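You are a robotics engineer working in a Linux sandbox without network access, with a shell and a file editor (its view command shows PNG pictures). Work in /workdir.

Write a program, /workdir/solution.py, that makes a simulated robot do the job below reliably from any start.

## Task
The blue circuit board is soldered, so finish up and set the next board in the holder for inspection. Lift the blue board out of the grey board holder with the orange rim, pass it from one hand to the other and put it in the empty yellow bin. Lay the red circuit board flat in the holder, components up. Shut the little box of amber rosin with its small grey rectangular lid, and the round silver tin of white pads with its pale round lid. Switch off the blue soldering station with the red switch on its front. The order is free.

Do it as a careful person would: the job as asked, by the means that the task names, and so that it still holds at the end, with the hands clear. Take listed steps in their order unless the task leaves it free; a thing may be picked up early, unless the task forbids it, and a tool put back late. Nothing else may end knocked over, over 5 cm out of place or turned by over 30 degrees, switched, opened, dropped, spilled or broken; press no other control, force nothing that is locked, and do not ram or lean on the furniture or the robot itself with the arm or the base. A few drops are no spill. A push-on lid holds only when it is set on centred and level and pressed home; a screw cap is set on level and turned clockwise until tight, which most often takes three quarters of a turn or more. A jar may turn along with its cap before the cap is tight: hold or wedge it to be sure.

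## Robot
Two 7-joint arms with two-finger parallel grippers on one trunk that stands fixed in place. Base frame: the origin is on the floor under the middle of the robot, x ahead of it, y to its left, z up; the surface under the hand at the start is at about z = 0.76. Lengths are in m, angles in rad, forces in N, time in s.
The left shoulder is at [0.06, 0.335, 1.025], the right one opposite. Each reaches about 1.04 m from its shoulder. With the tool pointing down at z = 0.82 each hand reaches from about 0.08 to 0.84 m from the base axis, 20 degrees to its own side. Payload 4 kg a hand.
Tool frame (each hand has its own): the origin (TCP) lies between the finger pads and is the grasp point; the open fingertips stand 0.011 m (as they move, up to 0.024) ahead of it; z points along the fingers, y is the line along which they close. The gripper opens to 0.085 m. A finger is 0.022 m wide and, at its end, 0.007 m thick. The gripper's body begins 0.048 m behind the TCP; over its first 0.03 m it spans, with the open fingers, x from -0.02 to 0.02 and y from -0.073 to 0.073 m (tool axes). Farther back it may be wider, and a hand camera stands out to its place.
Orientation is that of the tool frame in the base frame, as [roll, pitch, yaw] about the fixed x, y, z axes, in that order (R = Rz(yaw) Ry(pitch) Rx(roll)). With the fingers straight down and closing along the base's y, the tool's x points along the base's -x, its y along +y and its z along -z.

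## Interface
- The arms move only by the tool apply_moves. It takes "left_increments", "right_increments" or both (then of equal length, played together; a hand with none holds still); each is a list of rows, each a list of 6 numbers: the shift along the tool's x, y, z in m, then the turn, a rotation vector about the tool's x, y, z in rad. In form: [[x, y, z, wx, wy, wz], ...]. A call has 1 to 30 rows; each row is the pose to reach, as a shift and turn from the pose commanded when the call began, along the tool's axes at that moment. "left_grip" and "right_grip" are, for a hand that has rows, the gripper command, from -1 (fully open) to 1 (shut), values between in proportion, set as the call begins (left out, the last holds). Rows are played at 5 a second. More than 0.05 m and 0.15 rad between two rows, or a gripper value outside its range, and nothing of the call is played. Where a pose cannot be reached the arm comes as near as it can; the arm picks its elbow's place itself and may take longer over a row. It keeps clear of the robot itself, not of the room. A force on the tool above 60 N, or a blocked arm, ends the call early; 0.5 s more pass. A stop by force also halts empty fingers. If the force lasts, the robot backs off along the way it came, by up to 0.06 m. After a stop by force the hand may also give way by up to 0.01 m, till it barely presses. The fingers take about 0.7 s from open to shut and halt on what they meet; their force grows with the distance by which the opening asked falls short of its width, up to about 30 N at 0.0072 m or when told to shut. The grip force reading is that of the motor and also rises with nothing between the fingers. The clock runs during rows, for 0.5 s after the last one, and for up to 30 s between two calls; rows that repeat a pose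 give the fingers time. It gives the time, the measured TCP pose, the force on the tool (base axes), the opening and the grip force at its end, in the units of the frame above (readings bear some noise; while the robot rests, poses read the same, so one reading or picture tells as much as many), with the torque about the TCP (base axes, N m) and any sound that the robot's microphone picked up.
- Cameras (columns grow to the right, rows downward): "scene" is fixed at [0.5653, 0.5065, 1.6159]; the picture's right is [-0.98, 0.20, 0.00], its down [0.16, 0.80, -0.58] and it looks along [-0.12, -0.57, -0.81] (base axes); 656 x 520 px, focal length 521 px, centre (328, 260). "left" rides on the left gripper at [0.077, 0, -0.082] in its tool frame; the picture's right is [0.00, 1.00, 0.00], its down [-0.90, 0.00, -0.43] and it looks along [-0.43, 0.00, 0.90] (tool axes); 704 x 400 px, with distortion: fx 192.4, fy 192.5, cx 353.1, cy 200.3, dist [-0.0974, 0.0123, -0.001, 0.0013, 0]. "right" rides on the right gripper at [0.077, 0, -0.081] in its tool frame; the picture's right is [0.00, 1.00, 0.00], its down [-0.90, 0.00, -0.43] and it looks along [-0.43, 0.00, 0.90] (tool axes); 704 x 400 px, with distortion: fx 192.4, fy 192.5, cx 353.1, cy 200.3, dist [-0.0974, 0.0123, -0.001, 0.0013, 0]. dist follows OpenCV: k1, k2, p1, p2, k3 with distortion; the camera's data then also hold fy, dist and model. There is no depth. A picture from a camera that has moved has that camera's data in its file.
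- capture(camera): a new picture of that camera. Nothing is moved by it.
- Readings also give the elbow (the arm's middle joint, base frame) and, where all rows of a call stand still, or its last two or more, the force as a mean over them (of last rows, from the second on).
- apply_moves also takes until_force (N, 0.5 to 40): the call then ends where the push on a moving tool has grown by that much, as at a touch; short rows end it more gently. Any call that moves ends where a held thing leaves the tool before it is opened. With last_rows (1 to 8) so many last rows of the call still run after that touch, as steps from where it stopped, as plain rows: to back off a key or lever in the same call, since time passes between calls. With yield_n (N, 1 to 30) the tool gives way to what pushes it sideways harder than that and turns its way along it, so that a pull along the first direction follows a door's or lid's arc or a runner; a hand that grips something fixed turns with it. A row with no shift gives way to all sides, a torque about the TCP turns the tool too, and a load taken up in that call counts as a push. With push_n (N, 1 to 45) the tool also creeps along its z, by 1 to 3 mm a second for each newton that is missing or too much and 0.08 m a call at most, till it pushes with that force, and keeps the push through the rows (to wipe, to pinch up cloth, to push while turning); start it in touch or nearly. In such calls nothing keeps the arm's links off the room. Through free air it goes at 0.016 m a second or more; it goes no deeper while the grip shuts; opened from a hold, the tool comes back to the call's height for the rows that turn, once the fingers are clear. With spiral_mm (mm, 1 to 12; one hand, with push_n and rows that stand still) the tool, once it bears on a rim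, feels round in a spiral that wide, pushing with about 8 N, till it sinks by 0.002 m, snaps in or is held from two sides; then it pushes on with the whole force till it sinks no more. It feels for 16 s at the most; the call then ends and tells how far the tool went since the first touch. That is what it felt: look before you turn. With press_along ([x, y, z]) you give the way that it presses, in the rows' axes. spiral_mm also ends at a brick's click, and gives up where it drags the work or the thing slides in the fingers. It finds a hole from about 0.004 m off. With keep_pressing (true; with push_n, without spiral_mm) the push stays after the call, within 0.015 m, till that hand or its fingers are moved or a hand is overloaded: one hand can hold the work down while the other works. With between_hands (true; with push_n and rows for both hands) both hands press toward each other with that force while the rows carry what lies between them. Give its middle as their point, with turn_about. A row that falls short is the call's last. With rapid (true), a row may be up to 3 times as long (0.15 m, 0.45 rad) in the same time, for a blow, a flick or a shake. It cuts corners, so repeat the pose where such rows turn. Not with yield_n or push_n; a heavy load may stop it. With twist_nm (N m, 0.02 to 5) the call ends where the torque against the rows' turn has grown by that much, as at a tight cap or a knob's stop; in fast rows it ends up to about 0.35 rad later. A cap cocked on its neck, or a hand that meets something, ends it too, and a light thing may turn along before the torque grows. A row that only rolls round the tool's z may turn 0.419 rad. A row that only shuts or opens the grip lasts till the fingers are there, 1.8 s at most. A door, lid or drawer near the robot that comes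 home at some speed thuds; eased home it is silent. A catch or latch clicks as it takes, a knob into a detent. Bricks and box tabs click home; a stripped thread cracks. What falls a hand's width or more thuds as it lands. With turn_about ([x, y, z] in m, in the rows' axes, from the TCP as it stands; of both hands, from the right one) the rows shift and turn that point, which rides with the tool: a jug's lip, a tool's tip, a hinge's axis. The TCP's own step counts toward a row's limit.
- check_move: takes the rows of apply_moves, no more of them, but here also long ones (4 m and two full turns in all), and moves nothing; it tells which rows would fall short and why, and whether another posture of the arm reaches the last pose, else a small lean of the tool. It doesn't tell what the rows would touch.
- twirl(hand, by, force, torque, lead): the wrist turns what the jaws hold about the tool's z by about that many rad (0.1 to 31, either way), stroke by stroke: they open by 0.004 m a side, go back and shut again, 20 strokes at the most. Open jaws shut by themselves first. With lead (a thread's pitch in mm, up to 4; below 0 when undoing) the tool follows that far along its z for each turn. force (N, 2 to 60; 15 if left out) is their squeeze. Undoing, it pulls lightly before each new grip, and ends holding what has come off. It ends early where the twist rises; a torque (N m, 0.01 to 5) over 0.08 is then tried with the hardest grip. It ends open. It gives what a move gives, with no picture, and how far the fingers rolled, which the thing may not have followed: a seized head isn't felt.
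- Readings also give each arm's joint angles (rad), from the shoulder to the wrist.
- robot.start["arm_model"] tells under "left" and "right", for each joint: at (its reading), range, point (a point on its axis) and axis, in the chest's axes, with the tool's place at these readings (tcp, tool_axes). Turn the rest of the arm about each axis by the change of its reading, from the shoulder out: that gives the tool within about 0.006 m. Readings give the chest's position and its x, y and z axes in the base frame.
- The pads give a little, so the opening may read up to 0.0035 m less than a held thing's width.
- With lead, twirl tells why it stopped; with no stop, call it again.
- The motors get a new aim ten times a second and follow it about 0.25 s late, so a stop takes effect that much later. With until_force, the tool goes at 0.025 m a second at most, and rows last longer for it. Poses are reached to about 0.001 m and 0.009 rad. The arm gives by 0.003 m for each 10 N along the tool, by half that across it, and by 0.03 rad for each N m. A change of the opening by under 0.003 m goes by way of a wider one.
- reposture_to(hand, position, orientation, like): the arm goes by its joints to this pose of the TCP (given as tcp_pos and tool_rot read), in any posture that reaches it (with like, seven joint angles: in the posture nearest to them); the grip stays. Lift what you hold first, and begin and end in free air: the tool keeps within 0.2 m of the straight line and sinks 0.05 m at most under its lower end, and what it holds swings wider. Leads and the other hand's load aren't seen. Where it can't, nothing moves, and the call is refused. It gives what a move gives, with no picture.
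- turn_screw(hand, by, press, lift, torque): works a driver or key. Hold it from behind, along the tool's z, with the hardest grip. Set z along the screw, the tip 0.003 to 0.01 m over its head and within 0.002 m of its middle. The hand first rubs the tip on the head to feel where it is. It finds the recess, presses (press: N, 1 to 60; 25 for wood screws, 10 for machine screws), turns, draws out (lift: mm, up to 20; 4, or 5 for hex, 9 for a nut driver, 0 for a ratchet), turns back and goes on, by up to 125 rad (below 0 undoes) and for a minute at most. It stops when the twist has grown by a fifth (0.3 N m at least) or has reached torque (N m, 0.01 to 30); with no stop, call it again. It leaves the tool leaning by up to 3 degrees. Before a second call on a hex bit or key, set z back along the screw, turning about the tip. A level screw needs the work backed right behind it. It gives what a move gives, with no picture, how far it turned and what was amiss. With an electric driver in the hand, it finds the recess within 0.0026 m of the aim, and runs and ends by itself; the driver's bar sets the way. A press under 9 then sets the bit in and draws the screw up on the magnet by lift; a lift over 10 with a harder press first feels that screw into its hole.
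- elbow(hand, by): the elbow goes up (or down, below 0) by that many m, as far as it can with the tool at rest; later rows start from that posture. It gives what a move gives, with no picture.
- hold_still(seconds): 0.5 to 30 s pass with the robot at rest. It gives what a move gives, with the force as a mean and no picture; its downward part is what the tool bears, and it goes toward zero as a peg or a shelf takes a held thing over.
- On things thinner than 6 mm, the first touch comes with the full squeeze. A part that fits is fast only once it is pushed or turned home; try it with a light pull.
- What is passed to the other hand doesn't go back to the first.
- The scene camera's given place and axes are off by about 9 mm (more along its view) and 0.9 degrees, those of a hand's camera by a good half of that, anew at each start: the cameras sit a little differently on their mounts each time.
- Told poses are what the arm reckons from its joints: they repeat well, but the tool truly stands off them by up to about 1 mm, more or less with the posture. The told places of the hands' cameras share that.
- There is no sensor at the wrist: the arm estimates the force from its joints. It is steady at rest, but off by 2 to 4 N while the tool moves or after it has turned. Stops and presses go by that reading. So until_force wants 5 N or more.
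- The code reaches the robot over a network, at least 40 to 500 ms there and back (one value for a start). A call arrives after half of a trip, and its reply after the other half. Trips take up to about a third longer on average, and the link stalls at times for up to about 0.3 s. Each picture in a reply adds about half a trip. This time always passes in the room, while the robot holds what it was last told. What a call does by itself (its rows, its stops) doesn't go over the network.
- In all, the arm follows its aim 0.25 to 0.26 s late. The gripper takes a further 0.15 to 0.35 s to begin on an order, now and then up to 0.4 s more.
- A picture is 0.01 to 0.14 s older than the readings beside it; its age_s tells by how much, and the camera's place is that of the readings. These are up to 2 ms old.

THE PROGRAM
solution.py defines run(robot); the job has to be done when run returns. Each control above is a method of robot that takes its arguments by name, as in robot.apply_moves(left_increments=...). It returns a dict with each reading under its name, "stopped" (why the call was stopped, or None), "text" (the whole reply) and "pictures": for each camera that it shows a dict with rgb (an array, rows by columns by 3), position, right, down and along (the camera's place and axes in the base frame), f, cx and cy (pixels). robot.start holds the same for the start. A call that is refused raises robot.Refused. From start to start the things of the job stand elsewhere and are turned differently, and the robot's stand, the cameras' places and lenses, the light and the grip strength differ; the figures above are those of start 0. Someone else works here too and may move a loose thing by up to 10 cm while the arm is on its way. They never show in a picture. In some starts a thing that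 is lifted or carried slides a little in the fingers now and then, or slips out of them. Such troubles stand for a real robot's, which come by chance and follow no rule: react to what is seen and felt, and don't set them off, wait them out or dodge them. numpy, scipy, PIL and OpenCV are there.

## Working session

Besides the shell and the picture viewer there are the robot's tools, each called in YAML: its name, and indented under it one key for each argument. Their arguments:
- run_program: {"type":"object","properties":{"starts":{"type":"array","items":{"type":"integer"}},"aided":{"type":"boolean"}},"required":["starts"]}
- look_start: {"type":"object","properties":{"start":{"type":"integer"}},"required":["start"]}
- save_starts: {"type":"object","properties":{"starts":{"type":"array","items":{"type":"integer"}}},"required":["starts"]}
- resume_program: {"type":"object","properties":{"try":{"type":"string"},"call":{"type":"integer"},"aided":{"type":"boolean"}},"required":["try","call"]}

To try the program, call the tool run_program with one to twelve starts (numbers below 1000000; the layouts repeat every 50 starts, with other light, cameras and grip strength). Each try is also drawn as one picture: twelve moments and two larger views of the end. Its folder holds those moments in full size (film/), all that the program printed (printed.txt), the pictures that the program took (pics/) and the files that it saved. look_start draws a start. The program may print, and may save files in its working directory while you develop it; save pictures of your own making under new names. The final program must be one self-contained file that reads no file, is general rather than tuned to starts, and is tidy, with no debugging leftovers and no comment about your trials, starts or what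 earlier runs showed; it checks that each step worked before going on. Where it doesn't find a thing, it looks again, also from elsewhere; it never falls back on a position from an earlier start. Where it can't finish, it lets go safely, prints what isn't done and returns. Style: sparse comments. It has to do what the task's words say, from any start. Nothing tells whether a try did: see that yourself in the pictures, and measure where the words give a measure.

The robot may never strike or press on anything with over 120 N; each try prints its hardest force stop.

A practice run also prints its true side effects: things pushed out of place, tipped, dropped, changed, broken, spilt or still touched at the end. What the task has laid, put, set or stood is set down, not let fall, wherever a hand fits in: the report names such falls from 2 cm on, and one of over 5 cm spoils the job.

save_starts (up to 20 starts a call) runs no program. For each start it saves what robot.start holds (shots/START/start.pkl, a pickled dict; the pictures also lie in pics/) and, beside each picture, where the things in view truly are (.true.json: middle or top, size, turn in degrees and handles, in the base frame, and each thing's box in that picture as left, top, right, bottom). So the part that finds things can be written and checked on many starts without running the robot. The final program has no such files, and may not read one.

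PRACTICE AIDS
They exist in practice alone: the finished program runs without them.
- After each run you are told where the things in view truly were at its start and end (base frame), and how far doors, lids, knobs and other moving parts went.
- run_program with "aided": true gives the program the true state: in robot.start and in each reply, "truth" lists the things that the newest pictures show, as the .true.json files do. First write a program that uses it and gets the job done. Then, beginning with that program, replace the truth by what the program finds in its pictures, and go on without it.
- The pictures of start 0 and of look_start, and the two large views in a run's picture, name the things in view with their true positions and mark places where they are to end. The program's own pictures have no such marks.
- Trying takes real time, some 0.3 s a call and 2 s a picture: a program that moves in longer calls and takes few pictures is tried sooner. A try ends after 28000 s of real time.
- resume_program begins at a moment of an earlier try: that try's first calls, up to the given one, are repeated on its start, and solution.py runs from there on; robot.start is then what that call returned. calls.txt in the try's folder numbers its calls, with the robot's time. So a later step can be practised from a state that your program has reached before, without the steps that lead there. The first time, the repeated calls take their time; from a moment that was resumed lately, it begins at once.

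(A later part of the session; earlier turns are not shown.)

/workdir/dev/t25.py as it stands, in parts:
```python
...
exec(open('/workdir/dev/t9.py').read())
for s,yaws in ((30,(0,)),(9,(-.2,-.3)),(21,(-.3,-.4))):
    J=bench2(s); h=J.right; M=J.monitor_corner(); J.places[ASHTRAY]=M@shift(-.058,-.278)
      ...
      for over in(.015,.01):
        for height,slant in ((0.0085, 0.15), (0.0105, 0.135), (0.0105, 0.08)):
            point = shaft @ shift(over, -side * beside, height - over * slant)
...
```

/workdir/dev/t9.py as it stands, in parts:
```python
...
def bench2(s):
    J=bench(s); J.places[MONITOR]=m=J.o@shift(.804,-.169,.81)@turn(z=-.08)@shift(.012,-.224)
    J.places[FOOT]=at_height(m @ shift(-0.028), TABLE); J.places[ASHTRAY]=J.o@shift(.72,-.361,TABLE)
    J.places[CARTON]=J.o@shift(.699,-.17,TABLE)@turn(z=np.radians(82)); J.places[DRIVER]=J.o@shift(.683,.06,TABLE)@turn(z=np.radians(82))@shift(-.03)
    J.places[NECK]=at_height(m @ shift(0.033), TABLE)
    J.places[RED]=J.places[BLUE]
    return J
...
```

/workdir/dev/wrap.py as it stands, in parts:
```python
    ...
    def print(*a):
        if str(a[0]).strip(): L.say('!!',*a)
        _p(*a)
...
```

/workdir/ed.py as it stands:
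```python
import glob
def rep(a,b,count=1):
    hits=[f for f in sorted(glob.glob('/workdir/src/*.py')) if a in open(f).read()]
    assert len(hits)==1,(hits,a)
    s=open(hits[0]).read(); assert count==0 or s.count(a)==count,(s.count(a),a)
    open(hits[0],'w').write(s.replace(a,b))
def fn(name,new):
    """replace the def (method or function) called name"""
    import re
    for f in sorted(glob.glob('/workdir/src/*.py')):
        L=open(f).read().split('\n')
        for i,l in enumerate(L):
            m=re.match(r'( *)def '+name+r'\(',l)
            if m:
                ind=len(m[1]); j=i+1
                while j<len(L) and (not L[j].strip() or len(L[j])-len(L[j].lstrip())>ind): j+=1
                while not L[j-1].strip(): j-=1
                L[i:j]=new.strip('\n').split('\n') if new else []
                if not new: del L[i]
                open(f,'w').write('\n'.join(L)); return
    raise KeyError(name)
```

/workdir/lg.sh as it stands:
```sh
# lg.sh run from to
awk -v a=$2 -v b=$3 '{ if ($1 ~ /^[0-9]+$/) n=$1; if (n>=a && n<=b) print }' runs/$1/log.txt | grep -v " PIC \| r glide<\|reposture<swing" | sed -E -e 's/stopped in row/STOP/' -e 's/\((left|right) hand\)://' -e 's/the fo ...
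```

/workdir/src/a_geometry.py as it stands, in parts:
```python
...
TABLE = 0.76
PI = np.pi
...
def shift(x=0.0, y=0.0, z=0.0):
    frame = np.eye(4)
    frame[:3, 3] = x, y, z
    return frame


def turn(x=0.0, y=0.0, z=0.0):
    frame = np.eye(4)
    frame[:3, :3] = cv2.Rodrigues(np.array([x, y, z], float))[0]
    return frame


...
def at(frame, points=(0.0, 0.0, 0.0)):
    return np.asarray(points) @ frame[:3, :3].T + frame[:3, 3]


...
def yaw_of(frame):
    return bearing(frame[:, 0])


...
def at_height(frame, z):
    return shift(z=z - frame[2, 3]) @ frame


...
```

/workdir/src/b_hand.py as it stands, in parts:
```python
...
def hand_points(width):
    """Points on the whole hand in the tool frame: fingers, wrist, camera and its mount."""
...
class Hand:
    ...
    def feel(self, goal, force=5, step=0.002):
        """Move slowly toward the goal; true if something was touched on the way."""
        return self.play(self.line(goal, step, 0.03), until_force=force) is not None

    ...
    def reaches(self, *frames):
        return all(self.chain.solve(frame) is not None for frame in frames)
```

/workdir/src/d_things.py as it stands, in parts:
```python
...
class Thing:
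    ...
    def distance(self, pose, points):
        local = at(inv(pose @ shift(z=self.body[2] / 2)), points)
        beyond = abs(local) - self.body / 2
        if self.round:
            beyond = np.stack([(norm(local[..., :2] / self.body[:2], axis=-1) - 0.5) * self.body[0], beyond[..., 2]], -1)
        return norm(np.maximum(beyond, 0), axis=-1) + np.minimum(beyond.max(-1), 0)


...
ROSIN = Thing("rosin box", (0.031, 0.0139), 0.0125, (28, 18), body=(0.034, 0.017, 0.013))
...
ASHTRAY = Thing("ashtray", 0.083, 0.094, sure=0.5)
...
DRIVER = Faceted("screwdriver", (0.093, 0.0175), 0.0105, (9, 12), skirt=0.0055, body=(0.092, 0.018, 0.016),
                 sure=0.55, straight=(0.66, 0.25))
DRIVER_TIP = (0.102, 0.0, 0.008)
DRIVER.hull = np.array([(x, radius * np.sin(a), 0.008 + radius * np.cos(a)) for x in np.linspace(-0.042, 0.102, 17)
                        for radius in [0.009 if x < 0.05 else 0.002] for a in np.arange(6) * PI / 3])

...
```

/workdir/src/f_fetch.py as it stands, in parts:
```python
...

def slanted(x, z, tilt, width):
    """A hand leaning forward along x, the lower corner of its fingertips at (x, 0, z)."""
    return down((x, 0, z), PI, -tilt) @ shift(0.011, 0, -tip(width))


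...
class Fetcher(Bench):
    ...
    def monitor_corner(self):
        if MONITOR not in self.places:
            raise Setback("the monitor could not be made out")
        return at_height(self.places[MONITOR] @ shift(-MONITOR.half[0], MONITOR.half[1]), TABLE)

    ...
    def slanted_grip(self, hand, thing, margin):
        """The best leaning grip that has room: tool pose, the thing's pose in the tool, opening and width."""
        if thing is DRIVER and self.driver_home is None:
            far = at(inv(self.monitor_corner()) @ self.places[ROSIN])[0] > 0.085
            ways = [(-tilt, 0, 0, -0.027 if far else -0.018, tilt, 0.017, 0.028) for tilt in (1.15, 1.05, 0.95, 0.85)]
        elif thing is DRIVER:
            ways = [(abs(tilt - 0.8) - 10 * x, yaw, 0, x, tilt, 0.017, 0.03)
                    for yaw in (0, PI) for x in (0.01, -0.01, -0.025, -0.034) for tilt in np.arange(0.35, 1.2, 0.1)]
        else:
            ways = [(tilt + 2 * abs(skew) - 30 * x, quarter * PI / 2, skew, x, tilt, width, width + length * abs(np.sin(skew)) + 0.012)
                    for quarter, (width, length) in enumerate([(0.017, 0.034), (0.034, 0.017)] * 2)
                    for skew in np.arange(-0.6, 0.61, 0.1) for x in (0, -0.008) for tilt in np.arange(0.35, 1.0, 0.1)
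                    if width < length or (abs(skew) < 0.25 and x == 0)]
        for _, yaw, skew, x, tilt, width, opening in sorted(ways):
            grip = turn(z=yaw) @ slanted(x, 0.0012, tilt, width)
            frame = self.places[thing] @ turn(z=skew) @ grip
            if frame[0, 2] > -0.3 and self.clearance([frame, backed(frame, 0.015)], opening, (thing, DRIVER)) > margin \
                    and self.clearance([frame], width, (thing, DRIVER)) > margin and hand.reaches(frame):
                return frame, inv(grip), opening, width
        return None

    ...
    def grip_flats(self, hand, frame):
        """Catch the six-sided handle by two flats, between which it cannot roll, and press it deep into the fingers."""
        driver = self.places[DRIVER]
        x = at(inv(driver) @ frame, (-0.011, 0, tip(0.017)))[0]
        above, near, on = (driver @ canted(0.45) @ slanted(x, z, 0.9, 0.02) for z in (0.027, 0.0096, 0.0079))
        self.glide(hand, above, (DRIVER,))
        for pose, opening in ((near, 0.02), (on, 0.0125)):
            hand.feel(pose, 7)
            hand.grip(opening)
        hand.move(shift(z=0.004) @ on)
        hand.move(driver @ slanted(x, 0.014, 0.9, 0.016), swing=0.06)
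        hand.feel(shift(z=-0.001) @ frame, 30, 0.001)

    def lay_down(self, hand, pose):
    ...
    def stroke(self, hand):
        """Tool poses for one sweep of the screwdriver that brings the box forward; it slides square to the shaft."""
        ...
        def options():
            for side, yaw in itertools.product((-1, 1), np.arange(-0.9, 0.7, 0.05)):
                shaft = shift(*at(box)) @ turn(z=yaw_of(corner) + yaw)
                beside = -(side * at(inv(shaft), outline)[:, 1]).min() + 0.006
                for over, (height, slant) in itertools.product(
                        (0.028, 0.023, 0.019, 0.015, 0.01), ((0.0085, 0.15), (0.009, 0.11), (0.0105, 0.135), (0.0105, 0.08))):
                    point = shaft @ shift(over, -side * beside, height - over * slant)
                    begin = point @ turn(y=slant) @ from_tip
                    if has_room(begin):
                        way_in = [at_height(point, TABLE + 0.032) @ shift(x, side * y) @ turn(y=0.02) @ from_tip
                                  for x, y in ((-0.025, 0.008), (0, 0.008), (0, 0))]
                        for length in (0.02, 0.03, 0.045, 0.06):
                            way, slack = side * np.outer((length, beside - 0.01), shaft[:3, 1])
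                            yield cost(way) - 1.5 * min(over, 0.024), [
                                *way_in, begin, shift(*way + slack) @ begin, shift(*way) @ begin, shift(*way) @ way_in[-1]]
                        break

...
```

run_program:
  starts: [5]
  aided: true

```text
start 5: the program ran to its end; ended at 184 s after 110 calls; force stops 0; side effects: none; picture: runs/034_start5/film.png
truly, at the start (base frame, m): blue power board middle [0.63, 0.12, 0.779], turned -90.0 degrees; yellow parts bin middle [0.37, 0.344, 0.79], turned 12.0 degrees; salvaged circuit board middle [0.487, 0.023, 0.765], turned 166.0 degrees; board holder bed top [0.63, 0.12, 0.774], turned -90.0 degrees; rosin box middle [0.922, -0.188, 0.766], turned -145.0 degrees; alcohol pad tin middle [0.477, 0.15, 0.771], turned 56.0 degrees; soldering station switch middle [0.793, 0.134, 0.803], turned to 12.0 degrees (shut -12.0, open 12.0); rechargeable cell middle [0.628, 0.331, 0.767], turned -113.0 degrees; rechargeable cell middle [0.616, 0.364, 0.767], turned -82.0 degrees; alcohol tin lid middle [0.37, 0.12, 0.761], turned -90.0 degrees; iron cord middle [0.67, 0.245, 0.771]; battery lock slider middle [0.359, -0.181, 0.791], slid to 0.0 (shut 0.0, open 0.003); board holder middle [0.63, 0.12, 0.77], turned -90.0 degrees; soldering iron middle [0.756, 0.29, 0.803], turned -90.0 degrees; laptop fan wheel middle [0.399, -0.204, 0.785], turned to 0.0 degrees (shut 0.0, open 360.0); dust brush middle [0.574, 0.058, 0.765], turned 90.0 degrees
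truly, at the end (base frame, m): blue power board middle [0.63, 0.12, 0.779], turned -90.0 degrees; yellow parts bin middle [0.37, 0.344, 0.79], turned 12.0 degrees; salvaged circuit board middle [0.487, 0.023, 0.765], turned 166.0 degrees; board holder bed top [0.63, 0.12, 0.774], turned -90.0 degrees; rosin box middle [0.922, -0.188, 0.766], turned -145.0 degrees; alcohol pad tin middle [0.477, 0.15, 0.771], turned 56.0 degrees; soldering station switch middle [0.793, 0.134, 0.803], turned to 12.0 degrees (shut -12.0, open 12.0); cross screwdriver middle [0.73, 0.11, 0.768], turned 90.0 degrees; paste pot lid middle [0.8, 0.055, 0.78], turned -90.0 degrees; thermal paste pot middle [0.8, 0.055, 0.769], turned -90.0 degrees; board holder middle [0.63, 0.12, 0.77], turned -90.0 degrees; solid state drive middle [0.835, -0.038, 0.763], turned -6.0 degrees; iron heat dial middle [0.783, 0.174, 0.8], turned to -120.0 degrees (shut -120.0, open 120.0); dust brush middle [0.574, 0.058, 0.765], turned 90.0 degrees; paste spreader middle [0.71, 0.18, 0.764], turned -82.0 degrees; screw carton lid middle [0.75, -0.121, 0.777], turned -98.0 degrees
truly, parts that move: soldering station switch turns from -12 (shut) to 12 (open) degrees: 12 at the start, 12 to 12 on the way, 12 at the end; battery lock slider slides from 0 (shut) to 3 (open) mm: 0 at the start, 0 to 0 on the way, 0 at the end; laptop fan wheel turns from 0 (shut) to 360 (open) degrees: 0 at the start, 0 to 0 on the way, 0 at the end; pad plus key slides from 0 (shut) to 3 (open) mm: -0 at the start, -0 to -0 on the way, -0 at the end; pad minus key slides from 0 (shut) to 3 (open) mm: -0 at the start, -0 to -0 on the way, -0 at the end; pad enter key slides from 0 (shut) to 3 (open) mm: -0 at the start, -0 to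 -0 on the way, -0 at the end; pad three key slides from 0 (shut) to 3 (open) mm: -0 at the start, -0 to -0 on the way, -0 at the end; pad six key slides from 0 (shut) to 3 (open) mm: -0 at the start, -0 to -0 on the way, -0 at the end
```

```bash
cd /workdir && sh lg.sh 034_start5 48 200 145 | sed -E 's/ q .*[0-9]( STOP|$)/\1/; s/TRUE cross screwdriver//' | grep -v "TRUE [a-rt-z]\|78[0-9]\.. | .*-1.15 -0.1\|79[0-9]\.. | .*-1.15 -0.1" | head -70
```

```text
  ## rec screwdriver 729.6 77.6 760.2 yaw 82.1 tilt 0.0 ERR -3.4 -32.4 0.2 yaw 0.1 tt 0 shares [0.97, 0.38, 0.31, 0.07, 0.38]
49 88s r grip<scoop<borrow_driver 715.5 -17.9 808.6 | -3.13 -1.15 1.43 F -4.4 3.3 -0.7 w 27.6
51 94s r move<glide<grip_flats 705.8 40.9 806.5 | 2.48 -0.79 1.93 F -4.1 3.0 -0.2 w 27.6
52 97s r feel<grip_flats<scoop 712.8 40.5 790.5 | 2.48 -0.79 1.93 F 0.7 1.0 1.6 w 27.6
53 98s r grip<grip_flats<scoop 712.8 40.4 790.7 | 2.48 -0.79 1.93 F 0.6 1.6 1.3 w 19.6
54 99s r feel<grip_flats<scoop 714.0 39.9 789.4 | 2.48 -0.79 1.93 F -0.2 -0.5 -0.1 w 19.6
55 101s r grip<grip_flats<scoop 713.9 39.8 789.1 | 2.48 -0.79 1.93 F 0.2 -0.8 0.2 w 15.6
56 102s r move<grip_flats<scoop 713.9 39.8 793.2 | 2.48 -0.79 1.93 F 0.1 -0.4 -2.0 w 15.6
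57 104s r move<grip_flats<scoop 724.5 38.7 797.4 | -0.90 1.43 F -0.9 0.0 -1.3 w 15.6
58 109s r feel<grip_flats<scoop 724.6 33.5 786.4 | -1.16 1.44 F -0.6 0.6 6.9 w 15.6
59 110s r grip<scoop<borrow_driver 724.6 33.4 785.9 | -1.16 1.44 F -1.0 0.0 7.9 w 15.6
60 112s r move<scoop<borrow_driver 721.3 21.2 788.3 | -1.15 1.43 F -0.4 2.5 -1.4 w 15.6
61 114s r move<scoop<borrow_driver 723.2 21.7 794.0 | -1.15 1.43 F 0.0 0.6 -0.4 w 15.6
    [[0.733, 0.098, 0.776], 83.0, 30, [0.764, 0.788], None]
65 124s r move<glide<_run 612.2 -100.3 809.7 | -1.15 -0.14 F 0.2 -0.9 0.0 w 15.6
    [[0.688, -0.111, 0.791], -8.0, 30, [0.779, 0.803], None]
67 126s r move<_run 616.2 -101.0 802.2 | -1.15 -0.14 F 1.0 0.2 1.1 w 15.6
x 0.065
    [[0.693, -0.112, 0.777], -8.0, 30, [0.76, 0.794], None]
70 129s r move<_run 616.6 -100.7 801.6 | -1.15 -0.14 F 0.6 -1.1 -1.7 w 15.6
71 130s r move<_run 625.3 -102.6 801.9 | -1.15 -0.15 F -0.3 0.3 1.7 w 15.6
x 0.056
    [[0.702, -0.113, 0.778], -8.0, 30, [0.76, 0.795], None]
74 134s r move<_run 625.7 -102.5 802.1 | -1.15 -0.14 F 1.5 0.0 -1.1 w 15.6
75 135s r move<_run 630.0 -103.1 802.1 | -1.15 -0.14 F -0.1 0.6 -1.0 w 15.6
x 0.052
    [[0.706, -0.114, 0.778], -8.0, 30, [0.761, 0.795], None]
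78 138s r move<_run 629.5 -102.9 801.6 | -1.15 -0.14 F -0.1 -1.0 -1.4 w 15.6
79 139s r move<_run 631.8 -102.9 801.8 | -1.15 -0.14 F -1.6 1.1 -1.0 w 15.6
x 0.049
    [[0.709, -0.114, 0.778], -8.0, 30, [0.76, 0.796], None]
82 143s r move<_run 631.9 -103.4 801.7 | -1.15 -0.14 F 0.6 0.9 -1.1 w 15.6
83 144s r move<_run 635.3 -103.8 801.5 | -1.15 -0.15 F -0.3 -0.4 0.0 w 15.6
x 0.046
    [[0.712, -0.114, 0.778], -8.0, 30, [0.761, 0.796], None]
86 147s r move<_run 635.1 -103.6 801.2 | -1.15 -0.14 F -1.4 0.3 -0.6 w 15.6
87 148s r move<_run 638.8 -104.3 802.1 | -1.15 -0.15 F -0.2 1.4 0.0 w 15.6
x 0.043
    [[0.714, -0.115, 0.785], -8.0, 32, [0.76, 0.81], None]
90 152s r move<_run 638.0 -104.4 801.8 | -1.15 -0.14 F 1.1 0.4 -1.5 w 15.6
91 153s r move<_run 641.1 -104.2 801.5 | -1.15 -0.14 F 0.8 0.1 -1.2 w 15.6
x 0.04
    [[0.717, -0.116, 0.785], -8.0, 32, [0.76, 0.811], None]
94 156s r move<_run 640.8 -104.7 801.4 | -1.15 -0.14 F 1.0 -0.2 -0.7 w 15.6
95 157s r move<_run 645.6 -105.0 802.0 | -1.15 -0.14 F 1.2 1.4 -0.7 w 15.6
x 0.036
    [[0.721, -0.116, 0.786], -8.0, 32, [0.759, 0.813], None]
98 161s r move<_run 645.4 -105.0 801.4 | -1.15 -0.14 F -0.2 -0.1 -0.9 w 15.6
99 162s r move<_run 650.9 -106.4 802.2 | -1.15 -0.14 F -0.1 1.3 0.4 w 15.6
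100 164s r move<_run 651.3 -105.9 790.6 | -1.16 -0.15 F 1.5 0.6 3.9 w 15.6
x 0.03
    [[0.726, -0.116, 0.787], -8.0, 33, [0.759, 0.815], None]
102 165s r move<_run 651.1 -105.9 802.0 | -1.15 -0.14 F -0.4 -0.2 -1.6 w 15.6
   TRUE screw carton lid [[0.75, -0.121, 0.777], -98.0, 0, [0.776, 0.778], None]
105 176s r move<glide<lay_down 720.3 34.0 794.0 | 2.44 -1.04 2.06 F 1.0 -0.9 0.7 w 15.6
106 178s r feel<land<lay_down 720.6 33.7 787.2 | 2.44 -1.04 2.06 F 0.1 2.2 1.3 w 15.6 STOP 10  touch
107 181s r feel<land<lay_down 720.7 33.5 787.0 | 2.44 -1.04 2.06 F -2.0 0.0 0.6 w 15.6 STOP 8  touch
108 182s r grip<let_go<lay_down 720.4 33.6 786.7 | 2.44 -1.04 2.06 F -2.0 -0.8 -1.7 w 26.4
109 184s r let_go<lay_down<return_driver 720.2 33.1 816.6 | 2.44 -1.04 2.06 F 0.2 0.6 -3.6 w 26.4
    [[0.73, 0.11, 0.768], 90.0, 0, [0.76, 0.776], None]
   TRUE salvaged circuit board [[0.487, 0.023, 0.765], 166.0, 0, [0.76, 0.771], None]
   TRUE soldering station switch [[0.793, 0.134, 0.803], None, None, None, 12.0]
    [[0.73, 0.11, 0.768], 90.0, 0, [0.76, 0.776], None]
```

```bash
cd /workdir && python3 - <<'E'
from ed import *
rep('np.linspace(-0.042, 0.102, 17)','np.linspace(-0.042, 0.102, 16)')
rep('''        hand.feel(shift(z=-0.001) @ frame, 30, 0.001)
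''','''        for z in (0.003, -0.001, -0.002):
            hand.feel(shift(z=z) @ frame, 30)
''')
rep('-0.027 if far','-0.031 if far')
rep('''                for over, (height, slant) in itertools.product(
                        (0.028, 0.023, 0.019, 0.015, 0.01), ((0.0085, 0.15), (0.009, 0.11), (0.0105, 0.135), (0.0105, 0.08))):
''','''                for over, (height, slant) in itertools.product((0.028, 0.023, 0.019, 0.015, 0.01), SHAFT_SLOPES):
''')
rep('''def slanted(x, z''','''SHAFT_SLOPES = ((0.0085, 0.15), (0.009, 0.11), (0.0095, 0.225), (0.011, 0.195))  # height at the box, slant


def slanted(x, z''')
E
python3 dev/t9.py .08 .1
```

```text
5 [ 0.073 -0.065] None | driver True 0.4s
    yaw 0 over 28 slant 0.15 -> [ 0.073 -0.045] tip [ 0.101 -0.055] None 6.1s
    yaw -34 over 28 slant 0.15 -> [ 0.048 -0.082] tip [ 0.077 -0.09 ] None 7.5s
    yaw 0 over 23 slant 0.11 -> [ 0.048 -0.037] tip [ 0.071 -0.047] None 6.5s
    yaw -37 over 28 slant 0.15 -> [ 0.021 -0.073] tip [ 0.049 -0.082] head -7 tilt 0.95 open 48 w 17 7.6s
12 [ 0.065 -0.059] None | driver True 0.4s
    yaw -49 over 28 slant 0.15 -> [ 0.042 -0.079] tip [ 0.068 -0.093] None 8.3s
    yaw 0 over 28 slant 0.15 -> [ 0.042 -0.034] tip [ 0.07  -0.044] None 6.9s
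    yaw -49 over 28 slant 0.15 -> [-0.003 -0.073] tip [ 0.023 -0.088] head -30 tilt 0.85 open 42 w 17 8.0s
38 [ 0.071 -0.023] None | driver True 0.9s
    yaw -34 over 28 slant 0.15 -> [ 0.037 -0.073] tip [ 0.066 -0.08 ] None 8.0s
    yaw 3 over 28 slant 0.15 -> [ 0.035 -0.028] tip [ 0.063 -0.037] None 6.2s
    yaw -37 over 28 slant 0.15 -> [ 0.008 -0.064] tip [ 0.036 -0.073] head -7 tilt 0.85 open 48 w 17 6.8s
30 [ 0.105 -0.116] None | driver True 2.3s
    yaw 0 over 28 slant 0.15 -> [ 0.105 -0.056] tip [ 0.133 -0.066] None 7.8s
    yaw -3 over 28 slant 0.15 -> [ 0.104 -0.076] tip [ 0.133 -0.067] None 7.7s
    yaw 3 over 28 slant 0.15 -> [ 0.103 -0.056] tip [ 0.132 -0.065] None 6.4s
    yaw -3 over 28 slant 0.15 -> [ 0.102 -0.076] tip [ 0.131 -0.067] None 6.7s
    yaw 6 over 28 slant 0.15 -> [ 0.1   -0.056] tip [ 0.129 -0.063] None 6.3s
    yaw -9 over 28 slant 0.15 -> [ 0.097 -0.076] tip [ 0.127 -0.07 ] None 6.5s
    yaw 11 over 28 slant 0.15 -> [ 0.091 -0.046] tip [ 0.121 -0.051] None 5.6s
    yaw -34 over 28 slant 0.15 -> [ 0.058 -0.096] tip [ 0.086 -0.103] None 6.1s
    yaw 20 over 28 slant 0.22 -> [ 0.037 -0.04 ] tip [ 0.067 -0.039] None 5.5s
    yaw 37 over 28 slant 0.15 -> [0.001 0.008] tip [0.029 0.017] head 15 tilt 0.85 open 39 w 17 5.6s
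9 [ 0.107 -0.173] None | driver True 1.8s
    the screwdriver does not reach the rosin box
21 [ 0.101 -0.183] None | driver True 0.6s
    yaw -14 over 10 slant 0.22 -> [ 0.106 -0.163] tip [ 0.113 -0.175] None 9.0s
    the screwdriver does not reach the rosin box
```

```bash
cd /workdir && sed -i 's/((0.0085, 0.15), (0.0105, 0.135), (0.0105, 0.08))/SHAFT_SLOPES[2:]/; s/((30,(0,)),(9,(-.2,-.3)),(21,(-.3,-.4)))/((9,(-.15,-.2,-.25,-.3)),(21,(-.2,-.25,-.3)))/' dev/t25.py && python3 dev/t25.py; python3 - <<'E'
exec(open('/workdir/dev/off.py').read())
P=hand_points(.0156)
for tilt in (1.15,1.0,.925):
    Q=at(slanted(0,0,tilt,.0156),P); Q=Q[(Q[:,2]>.015)]
    print(tilt,[(round(z,3),round(Q[Q[:,2]>z][:,0].max(),4)) for z in (.015,.02,.025,.03,.04,.06)])
E
```

```text
9 tilt 1.15
-0.15 0.015 0.0095 0.225 ['h-itor 1.5', 'd-foot 0.5', 'd-neck -0.6'] | in ['d-neck -0.3']
-0.15 0.015 0.011 0.195 ['h-tray 0.4', 'd-foot 0.4', 'd-neck -0.6'] | in ['d-neck -0.3']
-0.15 0.01 0.0095 0.225 ['d-foot 0.8', 'd-neck -1.0'] | in ['d-neck -0.9']
-0.15 0.01 0.011 0.195 ['h-tray 2.4', 'd-foot 0.9', 'd-neck -1.0'] | in ['d-neck -0.9']
-0.2 0.015 0.0095 0.225 ['h-itor 1.1', 'd-foot 0.3', 'd-neck 1.5'] | in ['d-neck 1.0']
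-0.2 0.015 0.011 0.195 ['d-foot 0.2', 'd-neck 1.3'] | in ['d-neck 1.0']
-0.2 0.01 0.0095 0.225 ['d-foot 0.8', 'd-neck 1.0'] | in ['d-neck 1.5']
-0.2 0.01 0.011 0.195 ['d-foot 0.9', 'd-neck 1.1'] | in ['d-neck 1.5']
-0.25 0.015 0.0095 0.225 ['h-itor 0.7', 'd-foot 0.3', 'd-neck 2.7'] | in ['d-neck 2.8']
-0.25 0.015 0.011 0.195 ['h-itor 2.8', 'd-foot 0.2', 'd-neck 2.7'] | in ['d-neck 2.8']
-0.25 0.01 0.0095 0.225 ['d-foot 0.8'] | in []
-0.25 0.01 0.011 0.195 ['d-foot 0.9'] | in []
-0.3 0.015 0.0095 0.225 ['h-itor 0.7', 'd-foot 0.4'] | in []
-0.3 0.015 0.011 0.195 ['h-itor 2.5', 'd-foot 0.3'] | in []
-0.3 0.01 0.0095 0.225 ['d-foot 0.8'] | in []
-0.3 0.01 0.011 0.195 ['d-foot 0.9'] | in []
21 tilt 1.15
-0.2 0.015 0.0095 0.225 ['d-foot -0.3', 'd-neck -1.4'] | in ['d-neck -1.3']
-0.2 0.015 0.011 0.195 ['d-foot -0.1', 'd-neck -1.7'] | in ['d-neck -1.3']
-0.2 0.01 0.0095 0.225 ['d-foot 0.8', 'd-neck -0.8'] | in ['d-neck -0.3']
-0.2 0.01 0.011 0.195 ['d-foot 0.9', 'd-neck -0.7'] | in ['d-neck -0.3']
-0.25 0.015 0.0095 0.225 ['d-foot -0.3', 'd-neck 1.1'] | in ['d-neck 1.6']
-0.25 0.015 0.011 0.195 ['d-foot -0.1', 'd-neck 1.2'] | in ['d-neck 1.6']
-0.25 0.01 0.0095 0.225 ['d-foot 0.8', 'd-neck 2.3'] | in ['d-neck 2.9']
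-0.25 0.01 0.011 0.195 ['d-foot 0.9', 'd-neck 2.4'] | in ['d-neck 2.9']
-0.3 0.015 0.0095 0.225 ['h-itor 2.4', 'd-foot -0.3'] | in []
-0.3 0.015 0.011 0.195 ['d-foot -0.1'] | in []
-0.3 0.01 0.0095 0.225 ['d-foot 0.8'] | in []
-0.3 0.01 0.011 0.195 ['d-foot 0.9'] | in []
1.15 [(0.015, np.float64(0.009)), (0.02, np.float64(0.009)), (0.025, np.float64(-0.0032)), (0.03, np.float64(-0.0165)), (0.04, np.float64(-0.0311)), (0.06, np.float64(-0.0491))]
1.0 [(0.015, np.float64(0.0119)), (0.02, np.float64(0.0063)), (0.025, np.float64(0.0007)), (0.03, np.float64(-0.0115)), (0.04, np.float64(-0.0246)), (0.06, np.float64(-0.0289))]
0.925 [(0.015, np.float64(0.0132)), (0.02, np.float64(0.0079)), (0.025, np.float64(0.0026)), (0.03, np.float64(-0.0089)), (0.04, np.float64(-0.015)), (0.06, np.float64(-0.0185))]
```

```bash
cd /workdir && python3 - <<'E'
from ed import *
rep('for radius in [0.009 if x < 0.05 else 0.002] for a in np.arange(6) * PI / 3])','for radius in [0.008 if x < 0.05 else 0.002] for a in np.arange(4) * PI / 2])')
E
python3 dev/t9.py .08 .1 | tail -n +14; cat > dev/t26.py <<'E'
__name__='x'
exec(open('/workdir/dev/t9.py').read())
J=bench2(30); h=J.right; M=J.monitor_corner(); J.places[ASHTRAY]=M@shift(-.058,-.278)
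d=J.slanted_grip(h,DRIVER,.003); h.load,h.held=DRIVER,d[1]@shift(z=.0015); h.readings['right_width']=.0156
J.places[ROSIN]=M@shift(float(sys.argv[1]),float(sys.argv[2])); c0=J.clearance; n=[0]
def cl(frames,*a):
    r=c0(frames,*a)
    if len(frames)>3 and n[0]<8:
        n[0]+=1; o=[]
        for k,f in enumerate(frames):
          for nm,P in(('h',hand_points(.0156)),('d',h.load_points)):
            for t,p in J.places.items():
                c=t.distance(p,at(f,P)).min()
                if t not in(DRIVER,ROSIN) and c<.0005: o.append('%d%s-%s %.1f'%(k,nm,t.name[-4:],c*1000))
        print('%.2f'%(yaw_of(frames[0]@h.held)+.08),o,h.reaches(*frames))
    return r
J.clearance=cl; J.stroke(h)
E
python3 dev/t26.py .105 -.056
```

```text
30 [ 0.105 -0.116] None | driver True 1.5s
    yaw 0 over 28 slant 0.15 -> [ 0.105 -0.056] tip [ 0.133 -0.066] None 4.5s
    yaw -3 over 28 slant 0.15 -> [ 0.104 -0.076] tip [ 0.133 -0.067] None 4.4s
    yaw 3 over 28 slant 0.15 -> [ 0.103 -0.056] tip [ 0.132 -0.065] None 4.2s
    yaw -3 over 28 slant 0.15 -> [ 0.102 -0.076] tip [ 0.131 -0.067] None 4.4s
    yaw 6 over 28 slant 0.15 -> [ 0.1   -0.056] tip [ 0.129 -0.063] None 4.0s
    yaw -9 over 28 slant 0.15 -> [ 0.097 -0.076] tip [ 0.127 -0.07 ] None 4.1s
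    yaw 11 over 28 slant 0.15 -> [ 0.091 -0.046] tip [ 0.121 -0.051] None 3.6s
    yaw -34 over 28 slant 0.15 -> [ 0.058 -0.096] tip [ 0.086 -0.103] None 4.0s
    yaw 20 over 28 slant 0.22 -> [ 0.037 -0.04 ] tip [ 0.067 -0.039] None 4.1s
    yaw 37 over 28 slant 0.15 -> [0.001 0.008] tip [0.029 0.017] head 15 tilt 0.85 open 39 w 17 4.5s
9 [ 0.107 -0.173] None | driver True 1.6s
    the screwdriver does not reach the rosin box
21 [ 0.101 -0.183] None | driver True 0.4s
    yaw -9 over 19 slant 0.22 -> [ 0.098 -0.202] tip [ 0.118 -0.195] None 4.5s
    the screwdriver does not reach the rosin box
-0.90 [] False
-0.85 ['6h-itor -0.1'] False
-0.90 [] False
-0.80 [] False
-0.85 ['6h-itor -1.9'] False
-0.80 ['6h-itor -0.3'] False
-0.75 ['6h-itor -1.9'] False
-0.75 ['6h-itor -1.9'] False
```

```bash
cd /workdir && python3 - <<'E'
from ed import *
rep('''                        way_in = [at_height(point, TABLE + 0.032) @ shift(x, side * y) @ turn(y=0.02) @ from_tip
                                  for x, y in ((-0.025, 0.008), (0, 0.008), (0, 0))]
''','''                        *way_in, out = [at_height(point, TABLE + 0.03) @ shift(x, side * y) @ turn(y=0.02) @ from_tip
                                        for x, y in ((-0.025, 0.008), (-0.004, 0.008), (-0.004, 0), (-0.025, 0))]
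''')
rep('shift(*way) @ way_in[-1]]','shift(*way) @ out]')
E
sed -i 's/bench2(30)/bench2(int(sys.argv[1]))/; s/^J.places\[ROSIN\]=M@shift(float(sys.argv\[1\]),float(sys.argv\[2\])); /if sys.argv[2:]: J.places[ROSIN]=M@shift(float(sys.argv[2]),float(sys.argv[3]))\n/' dev/t26.py; python3 dev/t26.py 9 2>&1 | tail -12; python3 dev/t26.py 21;  python3 dev/t9.py .08 .1 | tail -n +14
```

```text
-0.20 ['4h-itor -5.2', '5h-itor -2.4'] True
-0.25 ['4h-itor -6.4', '5h-itor -5.7'] True
-0.30 ['4h-itor -7.4', '5h-itor -4.4'] True
-0.35 ['4h-itor -10.9', '5h-itor -10.3'] True
-0.20 ['4h-itor -2.4', '5h-itor -2.4'] True
Traceback (most recent call last):
  File "/workdir/dev/t26.py", line 18, in <module>
    J.clearance=cl; J.stroke(h)
                    ~~~~~~~~^^^
  File "/workdir/src/f_fetch.py", line 189, in stroke
    raise Setback("the screwdriver does not reach the rosin box")
x.Setback: the screwdriver does not reach the rosin box
-0.25 ['2d-neck 0.5', '4h-itor -5.7', '5h-itor -5.5'] True
-0.30 ['4h-itor -9.1', '5h-itor -8.0'] True
-0.25 ['2d-neck 0.5', '4h-itor -5.5', '5h-itor -5.5'] True
-0.30 ['4h-itor -4.9', '5h-itor -3.6'] True
-0.35 ['4h-itor -11.4', '5h-itor -11.3'] True
-0.25 ['2d-neck 0.5', '4h-itor -3.1', '5h-itor -1.8'] True
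-0.30 ['4h-itor -3.6', '5h-itor -3.6'] True
-0.35 ['4h-itor -7.5', '5h-itor -6.4'] True
    yaw 3 over 28 slant 0.15 -> [ 0.035 -0.028] tip [ 0.063 -0.037] None 3.6s
    yaw -37 over 28 slant 0.15 -> [ 0.008 -0.064] tip [ 0.036 -0.073] head -7 tilt 0.85 open 48 w 17 5.2s
30 [ 0.105 -0.116] None | driver True 1.9s
    yaw 6 over 28 slant 0.15 -> [ 0.099 -0.056] tip [ 0.128 -0.063] None 5.4s
    yaw -34 over 28 slant 0.15 -> [ 0.074 -0.093] tip [ 0.103 -0.101] None 4.8s
    yaw 17 over 28 slant 0.22 -> [ 0.056 -0.036] tip [ 0.086 -0.037] None 3.8s
    yaw -37 over 28 slant 0.15 -> [ 0.029 -0.072] tip [ 0.057 -0.081] None 4.8s
    yaw 29 over 28 slant 0.22 -> [ 0.    -0.019] tip [ 0.03  -0.015] head 24 tilt 0.95 open 29 w 17 4.1s
9 [ 0.107 -0.173] None | driver True 1.2s
    the screwdriver does not reach the rosin box
21 [ 0.101 -0.183] None | driver True 0.4s
    yaw -9 over 19 slant 0.22 -> [ 0.098 -0.202] tip [ 0.118 -0.195] None 4.1s
    the screwdriver does not reach the rosin box
```

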